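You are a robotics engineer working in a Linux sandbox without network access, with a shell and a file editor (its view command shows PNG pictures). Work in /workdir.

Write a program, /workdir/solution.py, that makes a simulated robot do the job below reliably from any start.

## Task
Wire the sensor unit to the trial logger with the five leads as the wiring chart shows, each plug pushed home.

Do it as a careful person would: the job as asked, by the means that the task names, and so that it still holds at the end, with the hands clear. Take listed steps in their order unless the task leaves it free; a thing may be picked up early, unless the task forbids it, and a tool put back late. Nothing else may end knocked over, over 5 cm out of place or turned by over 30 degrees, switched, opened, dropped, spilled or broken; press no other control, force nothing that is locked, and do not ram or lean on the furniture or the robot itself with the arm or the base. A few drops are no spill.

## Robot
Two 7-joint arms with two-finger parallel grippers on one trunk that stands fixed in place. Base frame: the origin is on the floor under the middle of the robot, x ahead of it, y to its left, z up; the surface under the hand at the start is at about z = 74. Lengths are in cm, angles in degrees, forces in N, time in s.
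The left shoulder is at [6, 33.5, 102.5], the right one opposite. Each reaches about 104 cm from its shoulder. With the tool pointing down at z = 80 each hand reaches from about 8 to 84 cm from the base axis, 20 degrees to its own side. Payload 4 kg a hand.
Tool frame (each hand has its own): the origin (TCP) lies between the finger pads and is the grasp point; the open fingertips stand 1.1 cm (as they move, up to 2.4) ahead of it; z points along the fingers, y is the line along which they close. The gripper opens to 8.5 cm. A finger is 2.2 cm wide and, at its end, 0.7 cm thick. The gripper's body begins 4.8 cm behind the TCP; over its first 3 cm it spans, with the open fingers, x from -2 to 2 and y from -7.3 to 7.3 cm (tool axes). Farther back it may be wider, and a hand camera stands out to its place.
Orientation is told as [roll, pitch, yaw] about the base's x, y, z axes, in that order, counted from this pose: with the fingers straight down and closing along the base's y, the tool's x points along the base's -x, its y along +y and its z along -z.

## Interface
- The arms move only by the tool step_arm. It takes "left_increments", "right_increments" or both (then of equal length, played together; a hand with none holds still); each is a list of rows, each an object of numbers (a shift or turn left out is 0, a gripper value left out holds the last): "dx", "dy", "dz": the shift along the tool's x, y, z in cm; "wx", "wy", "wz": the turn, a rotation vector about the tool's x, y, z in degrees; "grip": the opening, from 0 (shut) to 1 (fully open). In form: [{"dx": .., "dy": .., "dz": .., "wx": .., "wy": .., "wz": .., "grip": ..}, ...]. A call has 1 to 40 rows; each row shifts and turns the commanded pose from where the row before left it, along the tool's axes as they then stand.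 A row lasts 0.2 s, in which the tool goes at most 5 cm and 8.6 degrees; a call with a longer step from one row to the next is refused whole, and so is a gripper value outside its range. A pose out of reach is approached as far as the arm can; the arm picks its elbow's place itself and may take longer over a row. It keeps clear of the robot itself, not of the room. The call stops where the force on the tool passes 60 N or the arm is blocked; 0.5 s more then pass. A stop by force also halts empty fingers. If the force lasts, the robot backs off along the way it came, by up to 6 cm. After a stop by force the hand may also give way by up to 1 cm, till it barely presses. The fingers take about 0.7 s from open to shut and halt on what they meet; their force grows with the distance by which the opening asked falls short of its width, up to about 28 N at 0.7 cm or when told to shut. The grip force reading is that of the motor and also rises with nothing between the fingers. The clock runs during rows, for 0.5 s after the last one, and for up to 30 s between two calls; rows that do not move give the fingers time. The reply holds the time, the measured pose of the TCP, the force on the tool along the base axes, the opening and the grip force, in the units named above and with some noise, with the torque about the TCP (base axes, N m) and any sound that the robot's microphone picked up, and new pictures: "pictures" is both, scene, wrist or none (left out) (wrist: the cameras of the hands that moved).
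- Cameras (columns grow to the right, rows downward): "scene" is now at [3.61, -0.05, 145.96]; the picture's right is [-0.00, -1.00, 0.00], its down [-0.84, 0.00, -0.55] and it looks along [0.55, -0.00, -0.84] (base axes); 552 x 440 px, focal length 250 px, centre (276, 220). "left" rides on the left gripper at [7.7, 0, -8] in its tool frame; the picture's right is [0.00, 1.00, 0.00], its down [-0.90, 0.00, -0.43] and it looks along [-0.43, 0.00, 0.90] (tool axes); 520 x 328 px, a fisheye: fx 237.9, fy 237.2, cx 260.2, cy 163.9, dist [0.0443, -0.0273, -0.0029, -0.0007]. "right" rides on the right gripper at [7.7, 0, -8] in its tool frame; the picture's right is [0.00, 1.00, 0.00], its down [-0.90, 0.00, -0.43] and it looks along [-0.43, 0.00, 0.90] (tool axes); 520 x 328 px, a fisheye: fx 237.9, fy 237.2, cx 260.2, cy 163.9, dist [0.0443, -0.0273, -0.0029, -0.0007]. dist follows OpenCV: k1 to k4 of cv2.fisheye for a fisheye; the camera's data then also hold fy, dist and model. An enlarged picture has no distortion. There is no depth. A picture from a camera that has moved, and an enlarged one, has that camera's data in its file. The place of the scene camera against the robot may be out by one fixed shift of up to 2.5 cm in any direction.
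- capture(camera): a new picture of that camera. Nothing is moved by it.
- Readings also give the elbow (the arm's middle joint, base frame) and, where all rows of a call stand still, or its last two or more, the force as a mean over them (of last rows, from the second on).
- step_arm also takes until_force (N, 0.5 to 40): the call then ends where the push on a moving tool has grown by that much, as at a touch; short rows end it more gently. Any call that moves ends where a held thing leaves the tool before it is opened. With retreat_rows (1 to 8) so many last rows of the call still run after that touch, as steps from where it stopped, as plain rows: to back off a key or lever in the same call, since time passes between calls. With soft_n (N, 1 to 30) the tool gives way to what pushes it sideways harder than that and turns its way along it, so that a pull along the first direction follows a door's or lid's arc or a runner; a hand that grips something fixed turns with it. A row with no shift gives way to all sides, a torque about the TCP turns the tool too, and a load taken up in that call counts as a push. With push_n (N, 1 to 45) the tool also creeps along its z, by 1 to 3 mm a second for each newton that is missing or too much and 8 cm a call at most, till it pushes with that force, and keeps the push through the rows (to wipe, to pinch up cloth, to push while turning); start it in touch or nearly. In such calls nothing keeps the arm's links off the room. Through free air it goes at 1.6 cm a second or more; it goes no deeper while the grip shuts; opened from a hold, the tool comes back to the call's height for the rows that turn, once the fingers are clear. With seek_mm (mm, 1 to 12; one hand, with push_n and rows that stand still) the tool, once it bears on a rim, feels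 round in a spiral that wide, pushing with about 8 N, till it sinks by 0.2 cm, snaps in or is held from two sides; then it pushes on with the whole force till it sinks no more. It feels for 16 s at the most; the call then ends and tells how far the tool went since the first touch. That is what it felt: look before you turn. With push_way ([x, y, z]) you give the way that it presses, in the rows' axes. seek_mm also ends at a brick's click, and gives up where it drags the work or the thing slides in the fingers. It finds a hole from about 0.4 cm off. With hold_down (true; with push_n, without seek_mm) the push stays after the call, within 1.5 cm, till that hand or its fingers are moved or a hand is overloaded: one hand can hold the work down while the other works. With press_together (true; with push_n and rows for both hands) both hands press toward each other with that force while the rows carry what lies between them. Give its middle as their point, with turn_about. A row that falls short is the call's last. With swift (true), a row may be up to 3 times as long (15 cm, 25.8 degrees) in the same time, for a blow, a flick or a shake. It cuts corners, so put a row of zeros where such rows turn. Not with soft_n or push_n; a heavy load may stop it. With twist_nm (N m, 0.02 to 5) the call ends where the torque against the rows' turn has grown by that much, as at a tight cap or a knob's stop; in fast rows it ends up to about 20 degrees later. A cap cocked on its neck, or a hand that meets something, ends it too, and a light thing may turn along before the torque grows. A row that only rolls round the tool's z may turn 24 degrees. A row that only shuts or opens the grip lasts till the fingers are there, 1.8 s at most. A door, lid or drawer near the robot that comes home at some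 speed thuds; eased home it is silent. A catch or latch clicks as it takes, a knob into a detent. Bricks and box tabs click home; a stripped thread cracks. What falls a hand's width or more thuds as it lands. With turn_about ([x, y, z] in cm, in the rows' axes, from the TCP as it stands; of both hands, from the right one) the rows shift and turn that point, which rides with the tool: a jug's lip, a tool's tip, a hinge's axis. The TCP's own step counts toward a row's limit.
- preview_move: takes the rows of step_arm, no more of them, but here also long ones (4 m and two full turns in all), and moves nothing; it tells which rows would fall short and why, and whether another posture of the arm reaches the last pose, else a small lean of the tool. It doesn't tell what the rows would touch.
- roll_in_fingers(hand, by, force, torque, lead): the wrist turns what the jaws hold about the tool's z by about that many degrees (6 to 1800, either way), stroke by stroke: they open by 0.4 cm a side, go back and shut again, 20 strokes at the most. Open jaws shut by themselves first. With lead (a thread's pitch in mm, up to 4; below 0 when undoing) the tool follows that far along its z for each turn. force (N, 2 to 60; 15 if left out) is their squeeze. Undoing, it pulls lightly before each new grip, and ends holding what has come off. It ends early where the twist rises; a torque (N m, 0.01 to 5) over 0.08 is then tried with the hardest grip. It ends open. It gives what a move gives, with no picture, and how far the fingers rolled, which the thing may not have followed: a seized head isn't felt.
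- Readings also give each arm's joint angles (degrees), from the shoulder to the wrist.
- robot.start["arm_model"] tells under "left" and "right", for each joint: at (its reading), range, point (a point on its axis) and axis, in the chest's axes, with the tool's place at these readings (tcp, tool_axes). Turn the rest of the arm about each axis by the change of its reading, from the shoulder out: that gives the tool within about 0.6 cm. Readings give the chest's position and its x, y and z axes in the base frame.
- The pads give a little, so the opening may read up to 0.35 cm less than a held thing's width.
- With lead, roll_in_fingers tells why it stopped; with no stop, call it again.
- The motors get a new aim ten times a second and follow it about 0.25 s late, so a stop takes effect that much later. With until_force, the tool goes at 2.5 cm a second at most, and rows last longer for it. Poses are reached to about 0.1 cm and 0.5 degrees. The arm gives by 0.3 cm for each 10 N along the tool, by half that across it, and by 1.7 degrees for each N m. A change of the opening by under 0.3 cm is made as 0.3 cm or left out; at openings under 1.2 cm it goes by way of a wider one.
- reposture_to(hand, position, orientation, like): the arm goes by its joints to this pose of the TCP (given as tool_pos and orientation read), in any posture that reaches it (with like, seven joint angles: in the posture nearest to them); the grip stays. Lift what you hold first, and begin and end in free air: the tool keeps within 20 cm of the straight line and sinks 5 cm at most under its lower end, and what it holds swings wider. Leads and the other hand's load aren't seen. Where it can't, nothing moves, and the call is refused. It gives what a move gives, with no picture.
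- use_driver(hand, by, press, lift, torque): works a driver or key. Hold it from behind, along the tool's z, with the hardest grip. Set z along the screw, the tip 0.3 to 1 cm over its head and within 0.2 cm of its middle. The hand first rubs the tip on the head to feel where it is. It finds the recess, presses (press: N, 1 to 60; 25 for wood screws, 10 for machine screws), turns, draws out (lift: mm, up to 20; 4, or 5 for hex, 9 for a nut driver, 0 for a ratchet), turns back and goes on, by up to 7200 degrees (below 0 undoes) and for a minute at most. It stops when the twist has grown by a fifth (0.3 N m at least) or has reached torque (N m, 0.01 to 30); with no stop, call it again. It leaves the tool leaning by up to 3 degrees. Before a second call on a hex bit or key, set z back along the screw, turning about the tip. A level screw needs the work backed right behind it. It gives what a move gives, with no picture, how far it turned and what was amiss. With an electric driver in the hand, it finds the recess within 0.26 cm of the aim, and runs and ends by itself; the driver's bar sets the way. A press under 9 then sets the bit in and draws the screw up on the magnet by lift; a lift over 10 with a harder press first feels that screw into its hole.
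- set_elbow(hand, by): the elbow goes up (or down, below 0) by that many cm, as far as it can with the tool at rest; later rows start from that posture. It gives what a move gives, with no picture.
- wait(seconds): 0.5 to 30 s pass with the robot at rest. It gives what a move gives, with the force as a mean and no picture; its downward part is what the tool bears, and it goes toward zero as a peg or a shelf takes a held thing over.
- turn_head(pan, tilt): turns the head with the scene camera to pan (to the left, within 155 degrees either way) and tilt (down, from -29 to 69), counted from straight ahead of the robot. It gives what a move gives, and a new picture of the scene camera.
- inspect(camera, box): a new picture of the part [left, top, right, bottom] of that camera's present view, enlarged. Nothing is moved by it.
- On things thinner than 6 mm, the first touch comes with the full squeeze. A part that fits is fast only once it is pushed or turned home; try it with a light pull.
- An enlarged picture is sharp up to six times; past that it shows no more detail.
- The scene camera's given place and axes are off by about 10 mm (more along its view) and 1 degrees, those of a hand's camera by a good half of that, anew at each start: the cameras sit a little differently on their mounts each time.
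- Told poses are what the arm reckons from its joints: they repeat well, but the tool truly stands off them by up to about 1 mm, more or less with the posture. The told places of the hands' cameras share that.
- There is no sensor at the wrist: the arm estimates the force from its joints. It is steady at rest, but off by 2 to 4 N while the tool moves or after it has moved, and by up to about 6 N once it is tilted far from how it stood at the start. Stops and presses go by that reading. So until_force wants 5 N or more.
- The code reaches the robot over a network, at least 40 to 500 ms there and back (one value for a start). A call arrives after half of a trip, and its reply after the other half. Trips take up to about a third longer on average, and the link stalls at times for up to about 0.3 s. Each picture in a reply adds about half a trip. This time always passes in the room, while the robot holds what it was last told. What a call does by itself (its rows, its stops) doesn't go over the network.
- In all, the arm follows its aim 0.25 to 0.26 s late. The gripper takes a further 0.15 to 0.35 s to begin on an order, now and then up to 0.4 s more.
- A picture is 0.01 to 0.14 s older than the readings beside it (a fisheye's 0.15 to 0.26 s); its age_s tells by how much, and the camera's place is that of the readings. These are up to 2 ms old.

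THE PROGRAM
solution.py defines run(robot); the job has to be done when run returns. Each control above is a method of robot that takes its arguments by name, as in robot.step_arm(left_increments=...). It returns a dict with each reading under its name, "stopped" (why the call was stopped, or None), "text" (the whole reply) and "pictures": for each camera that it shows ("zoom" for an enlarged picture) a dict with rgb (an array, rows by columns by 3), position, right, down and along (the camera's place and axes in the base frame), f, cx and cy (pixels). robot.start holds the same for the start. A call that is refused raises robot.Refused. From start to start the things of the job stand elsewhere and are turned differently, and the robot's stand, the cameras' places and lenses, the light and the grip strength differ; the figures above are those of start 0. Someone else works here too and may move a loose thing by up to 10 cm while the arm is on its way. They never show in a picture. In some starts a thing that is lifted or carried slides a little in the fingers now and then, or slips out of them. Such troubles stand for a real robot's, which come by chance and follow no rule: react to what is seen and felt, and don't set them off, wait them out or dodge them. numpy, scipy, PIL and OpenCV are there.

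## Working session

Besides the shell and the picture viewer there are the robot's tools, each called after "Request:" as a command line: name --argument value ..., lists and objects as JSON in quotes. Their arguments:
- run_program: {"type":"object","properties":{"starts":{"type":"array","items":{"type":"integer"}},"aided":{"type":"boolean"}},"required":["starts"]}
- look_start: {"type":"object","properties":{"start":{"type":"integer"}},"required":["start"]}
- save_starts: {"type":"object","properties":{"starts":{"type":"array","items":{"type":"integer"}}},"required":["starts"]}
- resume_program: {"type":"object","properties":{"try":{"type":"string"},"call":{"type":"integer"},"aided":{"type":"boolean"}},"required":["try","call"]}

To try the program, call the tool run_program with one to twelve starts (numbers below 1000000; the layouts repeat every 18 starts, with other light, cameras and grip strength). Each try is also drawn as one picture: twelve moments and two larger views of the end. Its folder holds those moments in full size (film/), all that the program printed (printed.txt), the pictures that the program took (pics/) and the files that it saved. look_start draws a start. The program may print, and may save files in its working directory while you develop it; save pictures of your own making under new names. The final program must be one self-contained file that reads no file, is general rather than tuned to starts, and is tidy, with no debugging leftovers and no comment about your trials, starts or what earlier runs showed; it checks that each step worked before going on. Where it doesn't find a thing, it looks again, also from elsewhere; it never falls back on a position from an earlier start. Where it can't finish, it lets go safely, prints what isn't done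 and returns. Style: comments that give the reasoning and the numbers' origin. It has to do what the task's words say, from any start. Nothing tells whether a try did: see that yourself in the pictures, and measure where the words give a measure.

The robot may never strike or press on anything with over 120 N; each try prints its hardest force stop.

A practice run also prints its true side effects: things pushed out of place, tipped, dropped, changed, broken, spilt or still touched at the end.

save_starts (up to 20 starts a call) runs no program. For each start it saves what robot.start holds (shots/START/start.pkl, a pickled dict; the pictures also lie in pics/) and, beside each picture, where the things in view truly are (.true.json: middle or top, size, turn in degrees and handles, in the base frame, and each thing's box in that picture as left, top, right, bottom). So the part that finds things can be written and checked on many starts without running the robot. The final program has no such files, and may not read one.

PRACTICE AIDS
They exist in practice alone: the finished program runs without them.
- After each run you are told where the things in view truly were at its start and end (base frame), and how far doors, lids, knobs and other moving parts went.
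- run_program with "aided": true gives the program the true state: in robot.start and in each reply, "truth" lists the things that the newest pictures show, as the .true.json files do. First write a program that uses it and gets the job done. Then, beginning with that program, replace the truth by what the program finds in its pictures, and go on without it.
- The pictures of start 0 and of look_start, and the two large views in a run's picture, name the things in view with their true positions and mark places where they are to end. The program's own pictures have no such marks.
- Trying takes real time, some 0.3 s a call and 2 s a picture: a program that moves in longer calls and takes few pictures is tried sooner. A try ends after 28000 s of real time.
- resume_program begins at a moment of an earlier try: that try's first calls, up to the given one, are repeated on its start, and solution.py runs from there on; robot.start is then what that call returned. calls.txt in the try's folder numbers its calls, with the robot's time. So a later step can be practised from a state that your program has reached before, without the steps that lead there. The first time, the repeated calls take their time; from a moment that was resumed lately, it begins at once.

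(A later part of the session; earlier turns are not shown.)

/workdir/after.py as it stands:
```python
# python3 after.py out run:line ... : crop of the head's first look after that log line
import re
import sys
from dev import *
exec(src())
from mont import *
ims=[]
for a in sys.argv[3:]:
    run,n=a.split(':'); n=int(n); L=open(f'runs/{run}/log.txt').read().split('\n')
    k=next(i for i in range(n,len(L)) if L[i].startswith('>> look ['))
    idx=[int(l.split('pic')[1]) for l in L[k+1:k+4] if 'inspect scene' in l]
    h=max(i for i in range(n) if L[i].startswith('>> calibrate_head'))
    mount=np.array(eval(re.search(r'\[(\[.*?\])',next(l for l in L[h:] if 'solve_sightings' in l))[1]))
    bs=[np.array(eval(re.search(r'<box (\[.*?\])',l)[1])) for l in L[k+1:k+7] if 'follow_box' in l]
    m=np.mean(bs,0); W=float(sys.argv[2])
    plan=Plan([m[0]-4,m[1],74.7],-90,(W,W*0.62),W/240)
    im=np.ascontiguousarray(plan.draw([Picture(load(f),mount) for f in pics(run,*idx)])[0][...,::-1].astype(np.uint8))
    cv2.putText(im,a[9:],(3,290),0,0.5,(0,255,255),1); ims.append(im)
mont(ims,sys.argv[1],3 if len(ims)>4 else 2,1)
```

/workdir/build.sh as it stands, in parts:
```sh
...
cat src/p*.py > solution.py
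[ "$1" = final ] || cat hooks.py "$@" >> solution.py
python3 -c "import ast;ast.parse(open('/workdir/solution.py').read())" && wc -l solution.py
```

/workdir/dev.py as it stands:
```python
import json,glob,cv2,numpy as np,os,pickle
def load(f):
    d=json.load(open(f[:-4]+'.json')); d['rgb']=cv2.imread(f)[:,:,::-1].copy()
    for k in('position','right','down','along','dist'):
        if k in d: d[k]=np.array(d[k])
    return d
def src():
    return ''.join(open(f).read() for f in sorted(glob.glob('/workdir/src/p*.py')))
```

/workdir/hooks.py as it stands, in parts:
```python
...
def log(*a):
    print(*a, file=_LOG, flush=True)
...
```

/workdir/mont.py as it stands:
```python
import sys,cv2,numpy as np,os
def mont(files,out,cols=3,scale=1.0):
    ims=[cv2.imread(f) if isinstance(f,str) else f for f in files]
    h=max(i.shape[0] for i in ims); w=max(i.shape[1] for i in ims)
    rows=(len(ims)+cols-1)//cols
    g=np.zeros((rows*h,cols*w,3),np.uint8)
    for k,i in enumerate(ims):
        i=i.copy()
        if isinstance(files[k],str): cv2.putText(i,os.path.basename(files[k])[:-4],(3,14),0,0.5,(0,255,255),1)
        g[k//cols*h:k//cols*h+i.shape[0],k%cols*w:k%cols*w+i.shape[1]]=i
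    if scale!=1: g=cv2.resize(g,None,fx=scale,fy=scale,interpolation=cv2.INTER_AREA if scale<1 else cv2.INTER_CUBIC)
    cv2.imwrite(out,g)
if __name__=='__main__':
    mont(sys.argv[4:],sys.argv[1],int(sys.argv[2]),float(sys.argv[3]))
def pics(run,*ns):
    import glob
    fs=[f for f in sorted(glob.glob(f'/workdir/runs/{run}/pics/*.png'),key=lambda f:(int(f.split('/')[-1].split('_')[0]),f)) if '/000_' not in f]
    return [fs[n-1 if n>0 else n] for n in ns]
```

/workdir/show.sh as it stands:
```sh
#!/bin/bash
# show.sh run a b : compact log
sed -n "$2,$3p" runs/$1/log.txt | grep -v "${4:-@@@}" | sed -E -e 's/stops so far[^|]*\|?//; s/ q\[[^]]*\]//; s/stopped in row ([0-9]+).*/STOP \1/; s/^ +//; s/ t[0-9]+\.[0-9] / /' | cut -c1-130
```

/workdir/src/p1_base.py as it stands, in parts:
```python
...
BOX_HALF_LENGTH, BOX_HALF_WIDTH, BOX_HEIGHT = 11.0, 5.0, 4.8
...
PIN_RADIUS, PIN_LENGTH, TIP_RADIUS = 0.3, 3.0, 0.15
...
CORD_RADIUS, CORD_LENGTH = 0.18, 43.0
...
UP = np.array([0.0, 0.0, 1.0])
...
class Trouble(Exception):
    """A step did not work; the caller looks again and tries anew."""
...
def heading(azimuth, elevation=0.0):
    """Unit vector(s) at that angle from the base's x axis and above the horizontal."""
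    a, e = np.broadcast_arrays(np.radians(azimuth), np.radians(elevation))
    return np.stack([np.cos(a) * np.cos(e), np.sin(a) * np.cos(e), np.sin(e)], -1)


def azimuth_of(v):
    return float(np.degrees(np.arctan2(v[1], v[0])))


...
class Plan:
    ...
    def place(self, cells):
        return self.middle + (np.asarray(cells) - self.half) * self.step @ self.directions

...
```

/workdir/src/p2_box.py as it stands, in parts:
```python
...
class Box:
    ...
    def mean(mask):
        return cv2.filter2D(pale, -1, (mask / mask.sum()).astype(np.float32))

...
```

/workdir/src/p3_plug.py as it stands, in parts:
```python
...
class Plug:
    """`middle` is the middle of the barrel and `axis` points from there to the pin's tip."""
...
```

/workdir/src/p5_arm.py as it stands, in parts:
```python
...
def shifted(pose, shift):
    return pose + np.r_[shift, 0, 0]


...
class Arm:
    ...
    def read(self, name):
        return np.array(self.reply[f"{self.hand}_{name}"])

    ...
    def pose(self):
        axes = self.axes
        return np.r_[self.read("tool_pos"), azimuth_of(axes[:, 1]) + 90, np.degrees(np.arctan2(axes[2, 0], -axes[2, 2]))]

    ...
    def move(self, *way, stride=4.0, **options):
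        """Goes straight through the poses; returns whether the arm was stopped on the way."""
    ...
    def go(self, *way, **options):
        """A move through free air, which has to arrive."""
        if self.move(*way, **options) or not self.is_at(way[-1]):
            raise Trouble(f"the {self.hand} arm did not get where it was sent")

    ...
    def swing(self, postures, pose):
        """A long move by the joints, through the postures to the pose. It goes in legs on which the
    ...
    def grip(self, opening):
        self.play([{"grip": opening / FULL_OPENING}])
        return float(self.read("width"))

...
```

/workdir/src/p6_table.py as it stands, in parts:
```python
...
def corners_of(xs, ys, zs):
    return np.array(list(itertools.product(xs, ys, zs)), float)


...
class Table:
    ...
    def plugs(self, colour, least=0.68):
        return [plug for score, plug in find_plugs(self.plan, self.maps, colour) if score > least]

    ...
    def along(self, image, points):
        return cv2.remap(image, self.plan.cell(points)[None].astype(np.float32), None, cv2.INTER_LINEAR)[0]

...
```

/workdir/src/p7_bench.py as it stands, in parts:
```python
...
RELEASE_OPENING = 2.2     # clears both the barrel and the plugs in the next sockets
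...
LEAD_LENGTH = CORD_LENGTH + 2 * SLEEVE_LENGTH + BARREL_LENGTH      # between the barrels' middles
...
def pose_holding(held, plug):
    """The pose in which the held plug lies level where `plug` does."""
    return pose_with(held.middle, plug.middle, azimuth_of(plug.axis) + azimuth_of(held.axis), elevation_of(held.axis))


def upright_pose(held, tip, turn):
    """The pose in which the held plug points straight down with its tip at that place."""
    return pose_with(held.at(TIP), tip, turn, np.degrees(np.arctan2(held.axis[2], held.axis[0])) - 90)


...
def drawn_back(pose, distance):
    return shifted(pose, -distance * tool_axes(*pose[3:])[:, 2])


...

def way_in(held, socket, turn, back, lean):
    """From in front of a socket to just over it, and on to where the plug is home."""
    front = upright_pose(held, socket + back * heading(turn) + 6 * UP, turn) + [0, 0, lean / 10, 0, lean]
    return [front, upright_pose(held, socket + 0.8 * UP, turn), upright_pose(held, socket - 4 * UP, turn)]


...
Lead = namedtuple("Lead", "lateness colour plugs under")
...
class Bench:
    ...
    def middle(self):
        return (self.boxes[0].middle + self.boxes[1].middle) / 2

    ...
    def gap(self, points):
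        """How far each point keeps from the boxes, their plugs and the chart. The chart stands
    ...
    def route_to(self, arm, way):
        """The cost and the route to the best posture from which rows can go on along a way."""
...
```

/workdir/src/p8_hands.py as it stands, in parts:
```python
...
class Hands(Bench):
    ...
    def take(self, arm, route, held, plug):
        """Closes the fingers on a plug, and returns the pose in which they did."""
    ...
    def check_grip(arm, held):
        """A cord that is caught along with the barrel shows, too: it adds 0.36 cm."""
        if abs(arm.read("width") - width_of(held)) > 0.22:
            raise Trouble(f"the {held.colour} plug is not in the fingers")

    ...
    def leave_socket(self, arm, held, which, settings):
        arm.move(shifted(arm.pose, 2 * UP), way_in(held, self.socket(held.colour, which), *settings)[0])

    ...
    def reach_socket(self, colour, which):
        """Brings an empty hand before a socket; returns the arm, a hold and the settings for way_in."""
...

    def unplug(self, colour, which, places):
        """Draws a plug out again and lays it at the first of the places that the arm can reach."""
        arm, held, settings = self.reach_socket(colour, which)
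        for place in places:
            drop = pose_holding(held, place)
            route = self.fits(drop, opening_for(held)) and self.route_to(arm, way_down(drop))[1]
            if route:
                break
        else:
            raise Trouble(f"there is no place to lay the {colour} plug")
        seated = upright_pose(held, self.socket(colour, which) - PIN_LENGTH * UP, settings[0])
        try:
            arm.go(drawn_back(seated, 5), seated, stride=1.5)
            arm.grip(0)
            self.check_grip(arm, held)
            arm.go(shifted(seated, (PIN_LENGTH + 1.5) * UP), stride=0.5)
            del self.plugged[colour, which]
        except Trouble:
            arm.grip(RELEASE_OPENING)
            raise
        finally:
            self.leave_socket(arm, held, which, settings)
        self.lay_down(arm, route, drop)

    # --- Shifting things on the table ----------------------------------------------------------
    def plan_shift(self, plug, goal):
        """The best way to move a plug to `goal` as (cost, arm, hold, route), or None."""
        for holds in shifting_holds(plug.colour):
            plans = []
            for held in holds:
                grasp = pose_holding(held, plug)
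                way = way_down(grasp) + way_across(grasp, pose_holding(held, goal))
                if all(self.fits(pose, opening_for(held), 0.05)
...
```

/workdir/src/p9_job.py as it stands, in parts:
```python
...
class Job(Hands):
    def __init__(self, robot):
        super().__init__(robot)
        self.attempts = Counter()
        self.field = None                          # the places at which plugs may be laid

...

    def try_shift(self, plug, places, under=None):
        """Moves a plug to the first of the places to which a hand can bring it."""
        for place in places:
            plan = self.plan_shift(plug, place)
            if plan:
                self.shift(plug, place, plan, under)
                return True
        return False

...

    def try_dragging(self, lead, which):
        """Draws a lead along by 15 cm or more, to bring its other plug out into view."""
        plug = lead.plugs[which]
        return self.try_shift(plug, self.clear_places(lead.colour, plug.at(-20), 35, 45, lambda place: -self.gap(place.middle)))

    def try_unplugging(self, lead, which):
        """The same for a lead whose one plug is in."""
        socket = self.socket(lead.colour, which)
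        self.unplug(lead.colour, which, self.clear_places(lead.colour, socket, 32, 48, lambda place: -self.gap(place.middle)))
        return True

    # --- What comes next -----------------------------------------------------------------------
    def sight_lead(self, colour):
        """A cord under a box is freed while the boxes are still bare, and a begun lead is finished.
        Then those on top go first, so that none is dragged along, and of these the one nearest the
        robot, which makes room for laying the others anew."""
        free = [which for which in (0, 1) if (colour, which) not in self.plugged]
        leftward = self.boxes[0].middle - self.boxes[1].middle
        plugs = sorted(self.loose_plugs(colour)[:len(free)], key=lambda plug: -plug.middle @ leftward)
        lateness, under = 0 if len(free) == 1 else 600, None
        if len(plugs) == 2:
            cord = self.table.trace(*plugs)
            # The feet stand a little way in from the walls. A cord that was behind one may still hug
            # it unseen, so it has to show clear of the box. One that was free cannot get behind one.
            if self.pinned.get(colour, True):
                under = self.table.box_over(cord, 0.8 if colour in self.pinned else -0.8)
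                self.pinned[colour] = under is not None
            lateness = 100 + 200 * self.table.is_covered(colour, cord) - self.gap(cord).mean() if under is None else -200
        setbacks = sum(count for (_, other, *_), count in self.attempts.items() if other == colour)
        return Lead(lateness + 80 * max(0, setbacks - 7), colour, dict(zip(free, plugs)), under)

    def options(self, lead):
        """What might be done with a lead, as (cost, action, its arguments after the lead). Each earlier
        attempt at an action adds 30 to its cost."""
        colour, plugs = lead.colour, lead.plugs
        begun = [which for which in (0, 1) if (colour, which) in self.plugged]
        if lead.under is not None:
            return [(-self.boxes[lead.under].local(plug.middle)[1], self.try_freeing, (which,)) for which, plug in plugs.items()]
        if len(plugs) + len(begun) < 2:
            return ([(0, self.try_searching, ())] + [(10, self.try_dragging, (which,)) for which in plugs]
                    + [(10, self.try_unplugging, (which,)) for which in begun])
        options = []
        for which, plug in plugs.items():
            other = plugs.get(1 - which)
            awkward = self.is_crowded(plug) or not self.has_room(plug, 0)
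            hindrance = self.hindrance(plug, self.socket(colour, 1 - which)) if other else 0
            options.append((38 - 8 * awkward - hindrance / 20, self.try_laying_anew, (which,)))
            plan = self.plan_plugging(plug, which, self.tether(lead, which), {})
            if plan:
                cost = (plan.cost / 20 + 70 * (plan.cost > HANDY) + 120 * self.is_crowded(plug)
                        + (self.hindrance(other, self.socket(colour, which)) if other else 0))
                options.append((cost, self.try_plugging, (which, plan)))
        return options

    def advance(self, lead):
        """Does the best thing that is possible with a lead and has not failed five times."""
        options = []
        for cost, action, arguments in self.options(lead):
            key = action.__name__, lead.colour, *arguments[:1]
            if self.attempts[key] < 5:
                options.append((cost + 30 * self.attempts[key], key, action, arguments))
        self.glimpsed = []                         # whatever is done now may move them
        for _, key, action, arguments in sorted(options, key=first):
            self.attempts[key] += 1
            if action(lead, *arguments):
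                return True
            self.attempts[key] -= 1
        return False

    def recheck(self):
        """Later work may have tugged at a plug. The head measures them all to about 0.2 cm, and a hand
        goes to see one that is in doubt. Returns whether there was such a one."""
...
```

View /tmp/a.png

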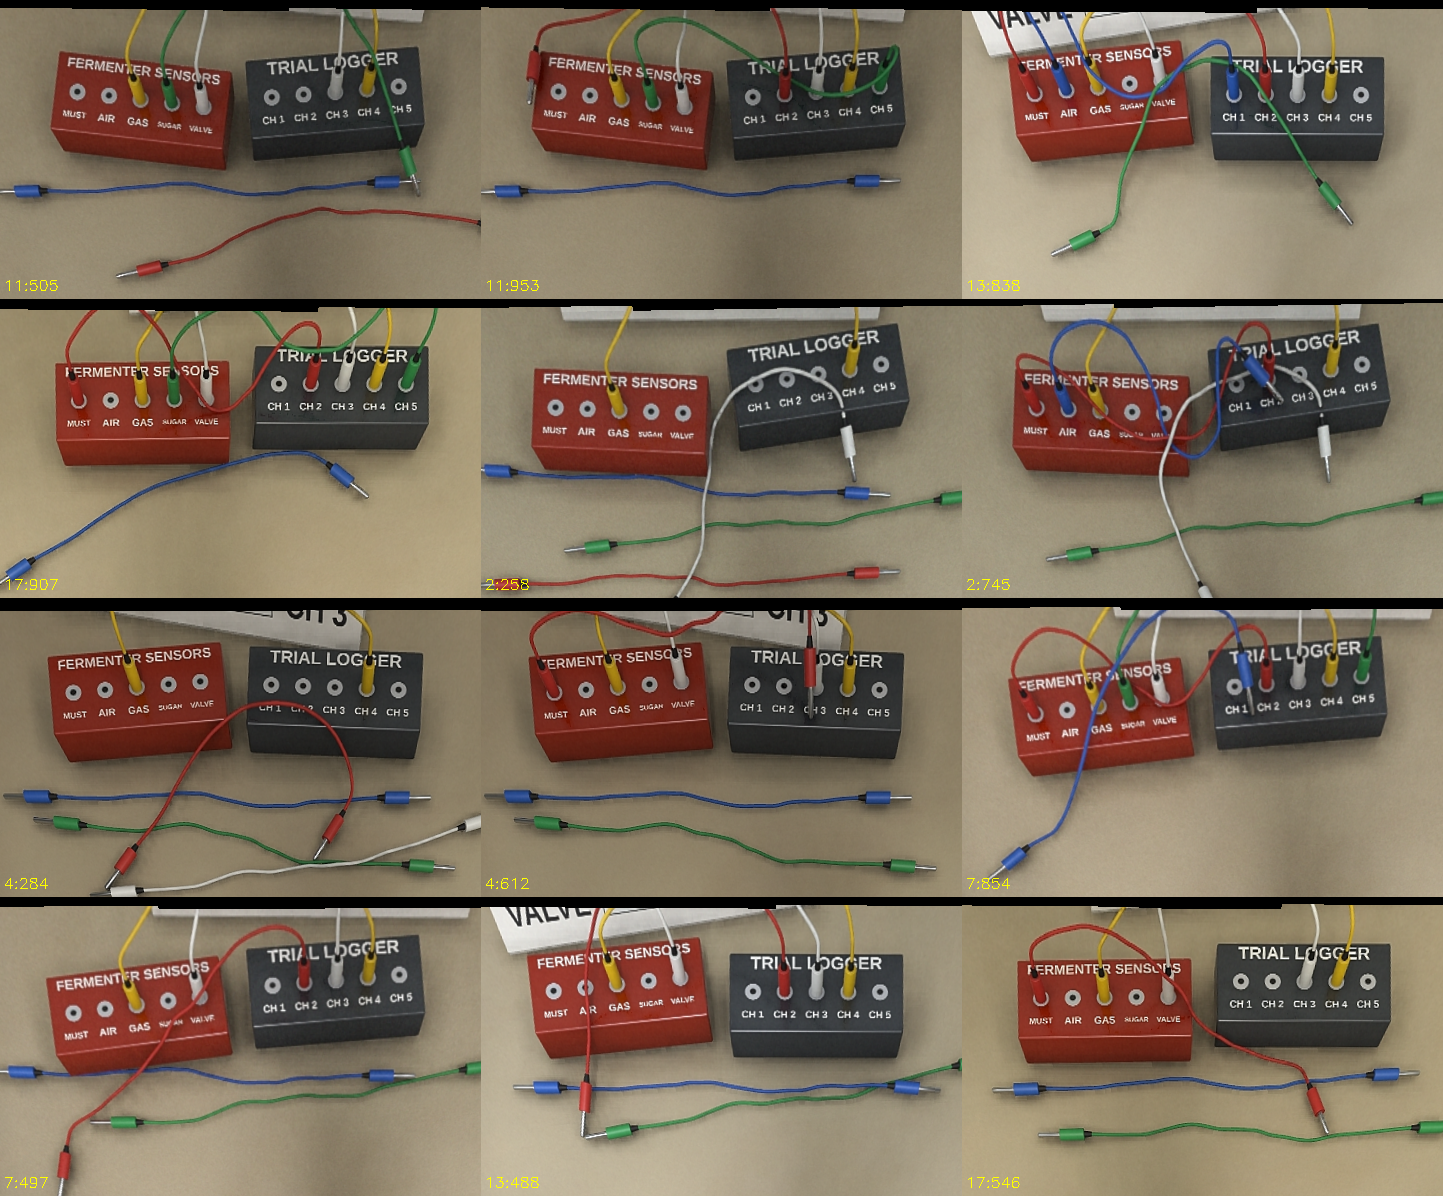

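```bash
cd /workdir && cat > slides.py <<'EOF'
import sys,glob,re
import numpy as np
P=lambda l:(np.array(eval(re.search(r'<\w+ (\[.*?\])',l)[1])),float(re.search(r'el(\S+)>',l)[1]))
for run in sys.argv[1:]:
  for d in sorted(glob.glob(f'runs/{run}_start*')):
    L=open(d+'/log.txt').read().split('\n'); a=[];b=[];j=[]
    for i,l in enumerate(L):
        if l.startswith('>> take'): nom=P(l)[0]; n=0; seen=np.array(eval(re.findall(r'<\w+ (\[.*?\])',l)[1])); g=0
        if l.startswith('  = sight_plug'): j.append(np.linalg.norm((P(l)[0]-seen)[:2]))
        if l.startswith('  = measure_hold'):
            p=P(l)[0]; n+=1
            if n==1: a.append(np.linalg.norm(p-nom)); q=p
            if n==2: b.append(np.linalg.norm(p-q))
    f=max(float(x) for x in re.findall(r' w1\.\d+/(\S+)','\n'.join(L)))
    print(d[9:].replace('start',''),f'{f:.0f}N lift {max(a):.2f} carry {max(b):.2f} head {max(j):.1f}',end=' | ')
  print()
EOF
python3 slides.py 023 024 025; cat runs/02[345]*/printed.txt | sort | uniq -c; grep -h -o "heard: [a-z ,]*" runs/02[345]*/log.txt | sort | uniq -c
```

```text
1 27N lift 0.27 carry 0.11 head 0.3 | 10 33N lift 0.11 carry 0.12 head 0.3 | 11 33N lift 0.10 carry 0.13 head 0.3 | 13 44N lift 0.19 carry 0.13 head 0.3 | 14 41N lift 0.19 carry 0.10 head 0.4 | 15 33N lift 0.26 carry 0.12 head 0.5 | 16 31N lift 0.23 carry 0.12 head 0.3 | 17 44N lift 0.17 carry 0.12 head 0.3 | 4 32N lift 0.11 carry 0.11 head 0.5 | 6 38N lift 0.23 carry 0.16 head 0.3 | 8 36N lift 0.10 carry 0.12 head 0.3 | 9 28N lift 0.32 carry 0.16 head 0.3 | 
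0 28N lift 0.11 carry 0.12 head 0.3 | 12 32N lift 0.08 carry 0.12 head 0.3 | 14 41N lift 0.36 carry 0.15 head 0.6 | 18 24N lift 0.26 carry 0.16 head 0.3 | 19 42N lift 0.13 carry 0.16 head 0.3 | 2 30N lift 0.17 carry 0.13 head 0.4 | 20 34N lift 0.16 carry 0.15 head 0.4 | 3 44N lift 0.14 carry 0.10 head 0.3 | 30 30N lift 0.18 carry 0.17 head 0.3 | 32 39N lift 0.12 carry 0.12 head 0.4 | 5 30N lift 0.29 carry 0.16 head 0.5 | 7 30N lift 0.09 carry 0.14 head 0.3 | 
10817 34N lift 0.16 carry 0.14 head 0.3 | 11705 44N lift 0.17 carry 0.14 head 0.3 | 1801 36N lift 0.23 carry 0.11 head 0.3 | 2704 28N lift 0.15 carry 0.11 head 0.5 | 3606 34N lift 0.16 carry 0.15 head 0.3 | 4508 29N lift 0.60 carry 0.18 head 0.4 | 5409 44N lift 0.10 carry 0.14 head 0.3 | 6310 44N lift 0.20 carry 0.13 head 0.3 | 7211 27N lift 0.17 carry 0.18 head 0.2 | 8113 41N lift 0.17 carry 0.17 head 0.3 | 9015 30N lift 0.09 carry 0.29 head 0.5 | 9916 44N lift 0.13 carry 0.09 head 0.5 | 
      1 Not done: the green lead is not in the trial logger.
      1 Setback: the fingers came down on something.
      1 Setback: the green plug did not find its socket.
    351 heard: snap
      8 heard: snap 
```

```bash
cd /workdir && python3 - <<'EOF'
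import re,numpy as np
L=open('runs/026_start4/log.txt').read().split('\n')
last={}
k=0
for i,l in enumerate(L):
    if l.startswith('>> look ['): k=0; look=True
    elif l.startswith('>>'): look=False
    if l.startswith('  = follow_box') and look:
        m=re.search(r'<box (\[.*?\]) (\S+)> (\S+)\]',l); p=np.array(eval(m[1]))
        if k in last and np.linalg.norm(p-last[k])>0.7: print(i,k,p,m[2],m[3])
        last[k]=p; k+=1
EOF
./show.sh 026_start4 658 690 "solve_s\|refine\|fit_\|inspect\|follow"; grep -A14 "^>> shift" runs/026_start7/log.txt | tail -n +76 | grep -E "^>> shift" | cut -c1-120; sed -n 897,925p runs/026_start7/log.txt | grep "#" | cut -c1-90
```

```text
690 0 [70.2   5.38 78.8 ] -92.4 0.30
957 0 [70.43  6.53 78.8 ] -101.4 0.35
958 1 [67.93 -5.09 78.84] -102.1 0.59
1456 0 [67.97 -5.21 78.8 ] -102.1 0.39
1971 0 [71.51 -2.73 78.85] -100.3 0.18
1972 1 [71.04 -5.44 78.81] -102.4 0.14
1994 1 [70.64 -7.15 78.81] -103.8 0.14
2017 1 [71.07 -5.34 78.81] -103.0 0.14
2124 0 [71.22 -4.25 78.85] -100.3 0.18
2146 0 [71.5  -2.73 78.85] -100.3 0.18
2216 1 [70.64 -7.13 78.81] -103.8 0.14
2241 1 [71.05 -5.41 78.81] -102.4 0.14
= sight_lead L(88 green {0:<green [55.52, 32.95, 74.71] az85.0 el0.0> 1:<green [49.77, -14.45, 74.71] az-95.0 el0.0>} None)
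= options red searching:0 unplugging0:10 crowd []
>> try_unplugging [L(0 red {} None) 0]
= clear_places [<red [43.05, 11.06, 74.71] az-143.7 el0.0> <red [43.05, 8.06, 74.71] az-139.6 el0.0> <red [43.05, 5.06, 74.71] az-
>> unplug [red 0 [<red [43.05, 11.06, 74.71] az-143.7 el0.0> <red [43.05, 8.06, 74.71] az-139.6 el0.0> <red [43.05, 5.06, 74.71] a
>> reach_socket [red 0]
#352 step l [41.99,53.99,101.95] o28.1,-65.1 F[1.1,0.0,1.7] w2.21/0.0 
#353 repo l [60.39,29.55,93.34] o-19.8,5.1 F[-1.8,-0.6,2.0] w2.21/0.0 
>> sight_box [left 0]
#355 capture left pic96
= sight_box .
= reach_socket [left <red [-0.16, 0.0, 2.62] az0.0 el50.0> [-175.13 7 20]]
#356 step l [67.42,30.05,82.26] o-40.1,4.8 F[1.3,1.1,-0.1] w2.21/0.1 
#357 step l [67.37,30.05,82.39] o-40.2,4.8 F[0.4,2.0,1.0] w1.36/30.7 
#358 step l [67.41,30.05,86.27] o-39.6,4.2 F[-0.8,0.3,-12.9] w1.52/30.5 
>> leave_socket [left <red [-0.16, 0.0, 2.62] az0.0 el50.0> 0 [-175.13 7 20]]
#359 step l [60.25,29.61,93.85] o-20.3,5.0 F[-0.3,0.7,-10.3] w0.32/30.8 
>> lay_down [left [-22,72,-70,74,-163,-87,-75]v [44.59,12.19,76.51,-143.69,50.0]]
#360 repo l [51.12,19.13,88.74] o16.3,15.3 F[-1.6,-1.9,-0.8] w0.28/30.7 heard: pop
#361 repo l [44.59,12.23,89.43] o49.9,36.4 F[1.0,-1.6,-3.0] w0.28/31.1 
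#362 step l [44.58,12.11,77.49] o49.0,36.6 F[-0.1,-1.4,0.9] w0.28/30.8 STOP 13
= try_unplugging True
#363 step l [44.51,12.12,77.55] o49.3,36.2 F[-0.4,-1.7,4.7] w1.47/0.0 
>> rest [left]
#364 step l [44.64,12.21,87.85] o50.0,36.1 F[0.2,-2.0,-0.8] w1.47/0.1 
#365 repo l [41.99,54.03,101.97] o27.8,-64.8 F[0.8,0.0,1.3] w1.47/0.1 
>> look []
>> shift [<blue [37.13, 34.71, 74.73] az130.0 el0.0> <blue [27.63, -18.97, 74.73] az-120.2 el0.0> [72.26 left <blue [0.0
>> shift [<blue [27.01, -18.52, 74.73] az-125.0 el0.0> <blue [36.63, 41.03, 74.73] az92.5 el0.0> [101.53 left <blue [-0.
>> shift [<blue [36.26, 41.01, 74.73] az95.0 el0.0> <blue [27.63, -21.97, 74.73] az-103.5 el0.0> [82.80 left <blue [-0.6
>> shift [<blue [30.41, -8.59, 74.73] az-170.0 el0.0> <blue [27.63, 23.03, 74.73] az128.6 el0.0> [47.06 right <blue [0.0
   #503 repo t926.4 l [37.11,34.74,89.79] o-0.1,-50.1 F[-0.4,0.1,-0.4] w8.52/0.0 q[-58,47,
   #504 step t928.0 l [37.1,34.67,83.77] o0.1,-50.0 F[0.6,-1.0,2.4] w5.52/0.0 q[-53,52,-81
   #506 capture left pic125
   #507 step t931.0 l [37.11,34.67,83.78] o0.1,-50.0 F[0.5,-0.9,2.5] w2.23/0.1 q[-53,52,-8
   #508 step t931.9 l [37.32,34.79,81.73] o0.1,-52.6 F[-1.3,0.7,-0.6] w2.23/0.1 q[-52,54,-
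   #509 step t934.6 l [37.38,34.8,76.78] o-0.2,-52.5 F[-0.5,-1.4,0.8] w2.23/0.0 q[-48,59,-
   #510 step t936.1 l [37.38,34.81,76.76] o-0.2,-52.5 F[-0.5,-1.3,0.9] w1.39/28.9 q[-48,59
   #511 step t959.4 l [27.48,-18.93,78.71] o-0.3,59.7 F[-1.1,-0.6,-1.4] w1.39/28.8 q[46,58
   #512 step t960.8 l [27.49,-18.9,76.79] o0.0,59.7 F[0.2,-1.4,0.9] w1.39/28.9 q[46,60,-44
   #513 step t962.1 l [27.48,-18.9,76.79] o0.0,59.7 F[0.2,-1.6,0.8] w2.57/0.1 q[46,60,-44,
   #514 step t963.6 l [27.52,-18.85,88.11] o-0.2,59.7 F[0.1,-1.4,-0.8] w2.57/0.0 q[44,52,-
   #515 repo t969.9 l [43.69,23.06,105.01] o3.8,2.3 F[-0.5,-2.2,-2.0] w2.57/0.0 q[-1,28,-4
   #516 repo t975.7 l [41.99,54.02,101.98] o28.1,-64.9 F[-0.2,0.1,0.5] w2.57/0.0 q[-44,28,
   #517 inspect scene pic126
   #518 inspect scene pic127
   #519 inspect scene pic128
```

```bash
cd /workdir && python3 after.py /tmp/a.png 44 026_start4:661 026_start4:870 026_start4:925 026_start4:1350 026_start4:1553 026_start4:1600 026_start7:899 026_start7:950 026_start7:1053
```

```text
(no output)
```

View /tmp/a.png

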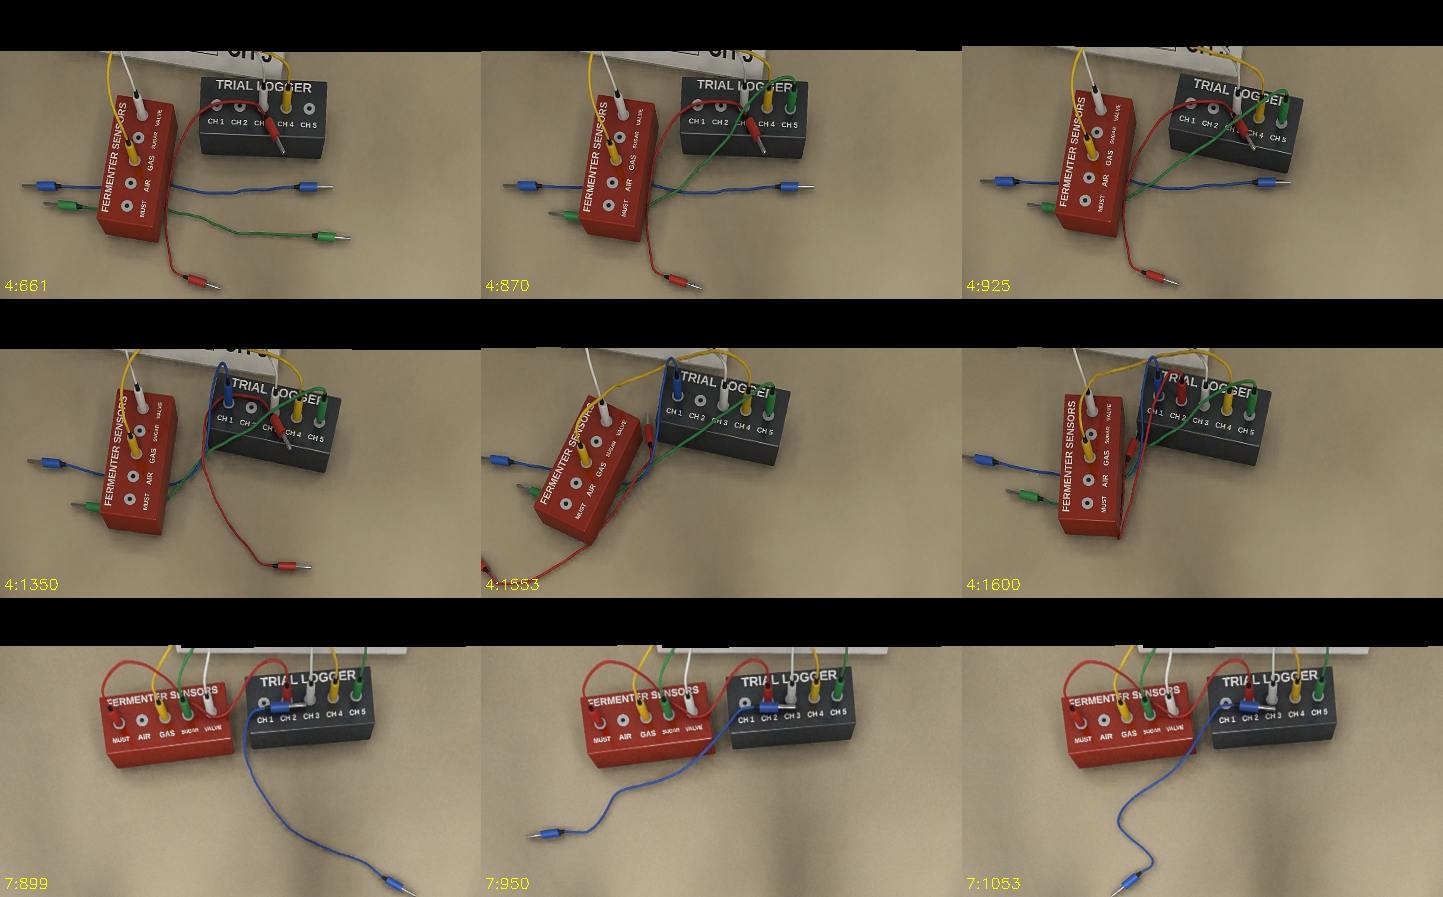

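```bash
cd /workdir && python3 - <<'EOF'
p='src/p8_hands.py'; s=open(p).read()
a=s.index("    def unplug(self"); b=s.index("    # --- Shifting things")
s=s[:a]+'''    def unplug(self, colour, which):
        """Draws a plug out again. Returns the arm, the hold and a pose that sets the plug on the table."""
        arm, held, settings = self.reach_socket(colour, which)
        socket, turn = self.socket(colour, which), settings[0]
        seated = upright_pose(held, socket - PIN_LENGTH * UP, turn)
        try:
            arm.go(drawn_back(seated, 5), seated, stride=1.5)
            arm.grip(0)
            self.check_grip(arm, held)
            # The spring holds about as hard as the box's end is heavy, so the pull has to be quick.
            arm.move(shifted(seated, (PIN_LENGTH + 1.5) * UP), stride=4.9)
            if arm.read("contact_force")[2] < -7:
                arm.move(seated, stride=0.5)
                raise Trouble(f"the {colour} plug does not come out")
            del self.plugged[colour, which]
        except Trouble:
            arm.grip(RELEASE_OPENING)
            raise
        finally:
            self.leave_socket(arm, held, which, settings)
        return arm, held, np.r_[upright_pose(held, socket + 16 * heading(turn) - BOX_HEIGHT * UP, turn)[:3], arm.pose[3:]]

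'''+s[b:]
s+='''
    def lay_out(self, arm, held, places, resort):
        """Lifts a lead by the plug in the fingers till it hangs free, and lays it straight so that
        this plug comes to one of the places. If the lead is caught, the hand goes to `resort`."""
        high = np.r_[self.middle[0] - 12, (arm.pose[1] + self.middle[1]) / 2, self.height + LEAD_LENGTH + 4, arm.pose[3:]]
        caught = arm.move(shifted(arm.pose, 10 * UP), high, until_force=8)
        ways = [way_out(held, place) for place in places]
        _, route, way = min(((*self.route_to(arm, way), way) for way in ways), key=first)
        if caught or not route:
            arm.move(shifted(resort, 10 * UP), until_force=8)
            arm.move(np.r_[arm.pose[:2], resort[2:]], until_force=8)
            raise Trouble(f"the {held.colour} lead could not be laid out anew")
        arm.swing(route, way[0])
        self.check_grip(arm, held)
        arm.move(*way[1:], until_force=8)
'''
open(p,'w').write(s)

p='src/p7_bench.py'; s=open(p).read()
s=s.replace('''def way_in(held''','''def way_out(held, place):
    """From where a hanging lead just touches the table, in an arc that keeps its cord straight."""
    drop = shifted(pose_holding(held, place), 0.2 * UP)
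    return [shifted(drop, CORD_LENGTH * (heading(azimuth_of(place.axis), angle) - place.axis)) for angle in (90, 55, 25, 0)]


def way_in(held''')
open(p,'w').write(s)

p='src/p9_job.py'; s=open(p).read()
a=s.index("    def try_dragging("); b=s.index("    # --- What comes next")
s=s[:a]+'''    def try_laying_out(self, lead, which):
        """Starts afresh with a lead whose other plug has got where it cannot be seen or taken."""
        colour, plug = lead.colour, lead.plugs.get(which)
        if plug:
            plan = self.plan_shift(plug, plug)
            if not plan:
                return False
            _, arm, held, route = plan
            resort = self.take(arm, route, held, plug)
        else:
            arm, held, resort = self.unplug(colour, which)
        self.lay_out(arm, held, self.lane_ends(colour), resort)
        self.attempts = Counter({key: count for key, count in self.attempts.items()
                                 if key[1] != colour or key[0] == "try_laying_out"})
        return True

'''+s[b:]
s=s.replace('''    def try_shift(self''','''    def lane_ends(self, colour):
        """Places for a plug at both ends of the three emptiest lanes across the table."""
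        room, ys = self.table.room(colour), self.middle[1] + np.linspace(-26, 26, 27)
        lanes = [corners_of([x], ys, self.field[0, 2:]) for x in np.unique(self.field[:, 0])]
        lanes.sort(key=lambda lane: -np.minimum(self.table.along(room, lane), 4).mean() - min(self.gap(lane).min(), 12))
        return [Plug(colour, lane[end], lane[end] - lane[-1 - end]) for lane in lanes[:3] for end in (0, -1)]

    def try_shift(self''')
old=s[s.index("        if len(plugs) + len(begun) < 2:"):s.index("        for which, plug in plugs.items():\n            other")]
new='''        # Starting afresh is the last resort, unless a plug is missing or things keep going wrong.
        missing = len(plugs) + len(begun) < 2
        cost = 10 if missing else 180 - 70 * self.attempts["setback", colour]
        options = [(cost, self.try_laying_out, (which,)) for which in begun or plugs]
        if missing:
            return options + [(0, self.try_searching, ())]
'''
s=s.replace(old,new)
s=s.replace('''            if action(lead, *arguments):
                return True
''','''            try:
                if action(lead, *arguments):
                    return True
            except Trouble:
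                self.attempts["setback", lead.colour] += 1
                raise
''')
s=s.replace('''        setbacks = sum(count for (_, other, *_), count in self.attempts.items() if other == colour)
        return Lead(lateness + 80 * max(0, setbacks - 7),''','''        attempts = sum(count for (_, other, *_), count in self.attempts.items() if other == colour)
        return Lead(lateness + 80 * max(0, attempts - 9),''')
s=s.replace("        self.attempts = Counter()\n","        self.attempts = Counter()                  # by (what, colour, ...)\n")
open(p,'w').write(s)
h=open('hooks.py').read().replace("try_dragging\n try_unplugging","try_laying_out\n lay_out")
open('hooks.py','w').write(h)
EOF
sed -i 's/TRY_DRAGGING/LAY_OUT/' summ.py; grep -n "dragging\|unplug" summ.py; for a in "4 612" "7 854" "2 258" "11 953" "11 505"; do set -- $a; awk -v n=$2 'NR>n && /^>> look \[/{print last; exit} /^   #/{last=$1}' runs/026_start$1/log.txt; done; sed -n '/def sight_lead/,/def options/p' src/p9_job.py | head -8
```

```text
13:        elif l.startswith(('>> tip_box','>> rake','>> revisit','>> unplug','>> try_drag','>> look_closer','>> lay_down')): out.append(l.split()[1].upper()+f'@{i}')
#335
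#486
#152
#532
#289
    def sight_lead(self, colour):
        """A cord under a box is freed while the boxes are still bare, and a begun lead is finished.
        Then those on top go first, so that none is dragged along, and of these the one nearest the
        robot, which makes room for laying the others anew."""
        free = [which for which in (0, 1) if (colour, which) not in self.plugged]
        leftward = self.boxes[0].middle - self.boxes[1].middle
        plugs = sorted(self.loose_plugs(colour)[:len(free)], key=lambda plug: -plug.middle @ leftward)
        lateness, under = 0 if len(free) == 1 else 600, None
```

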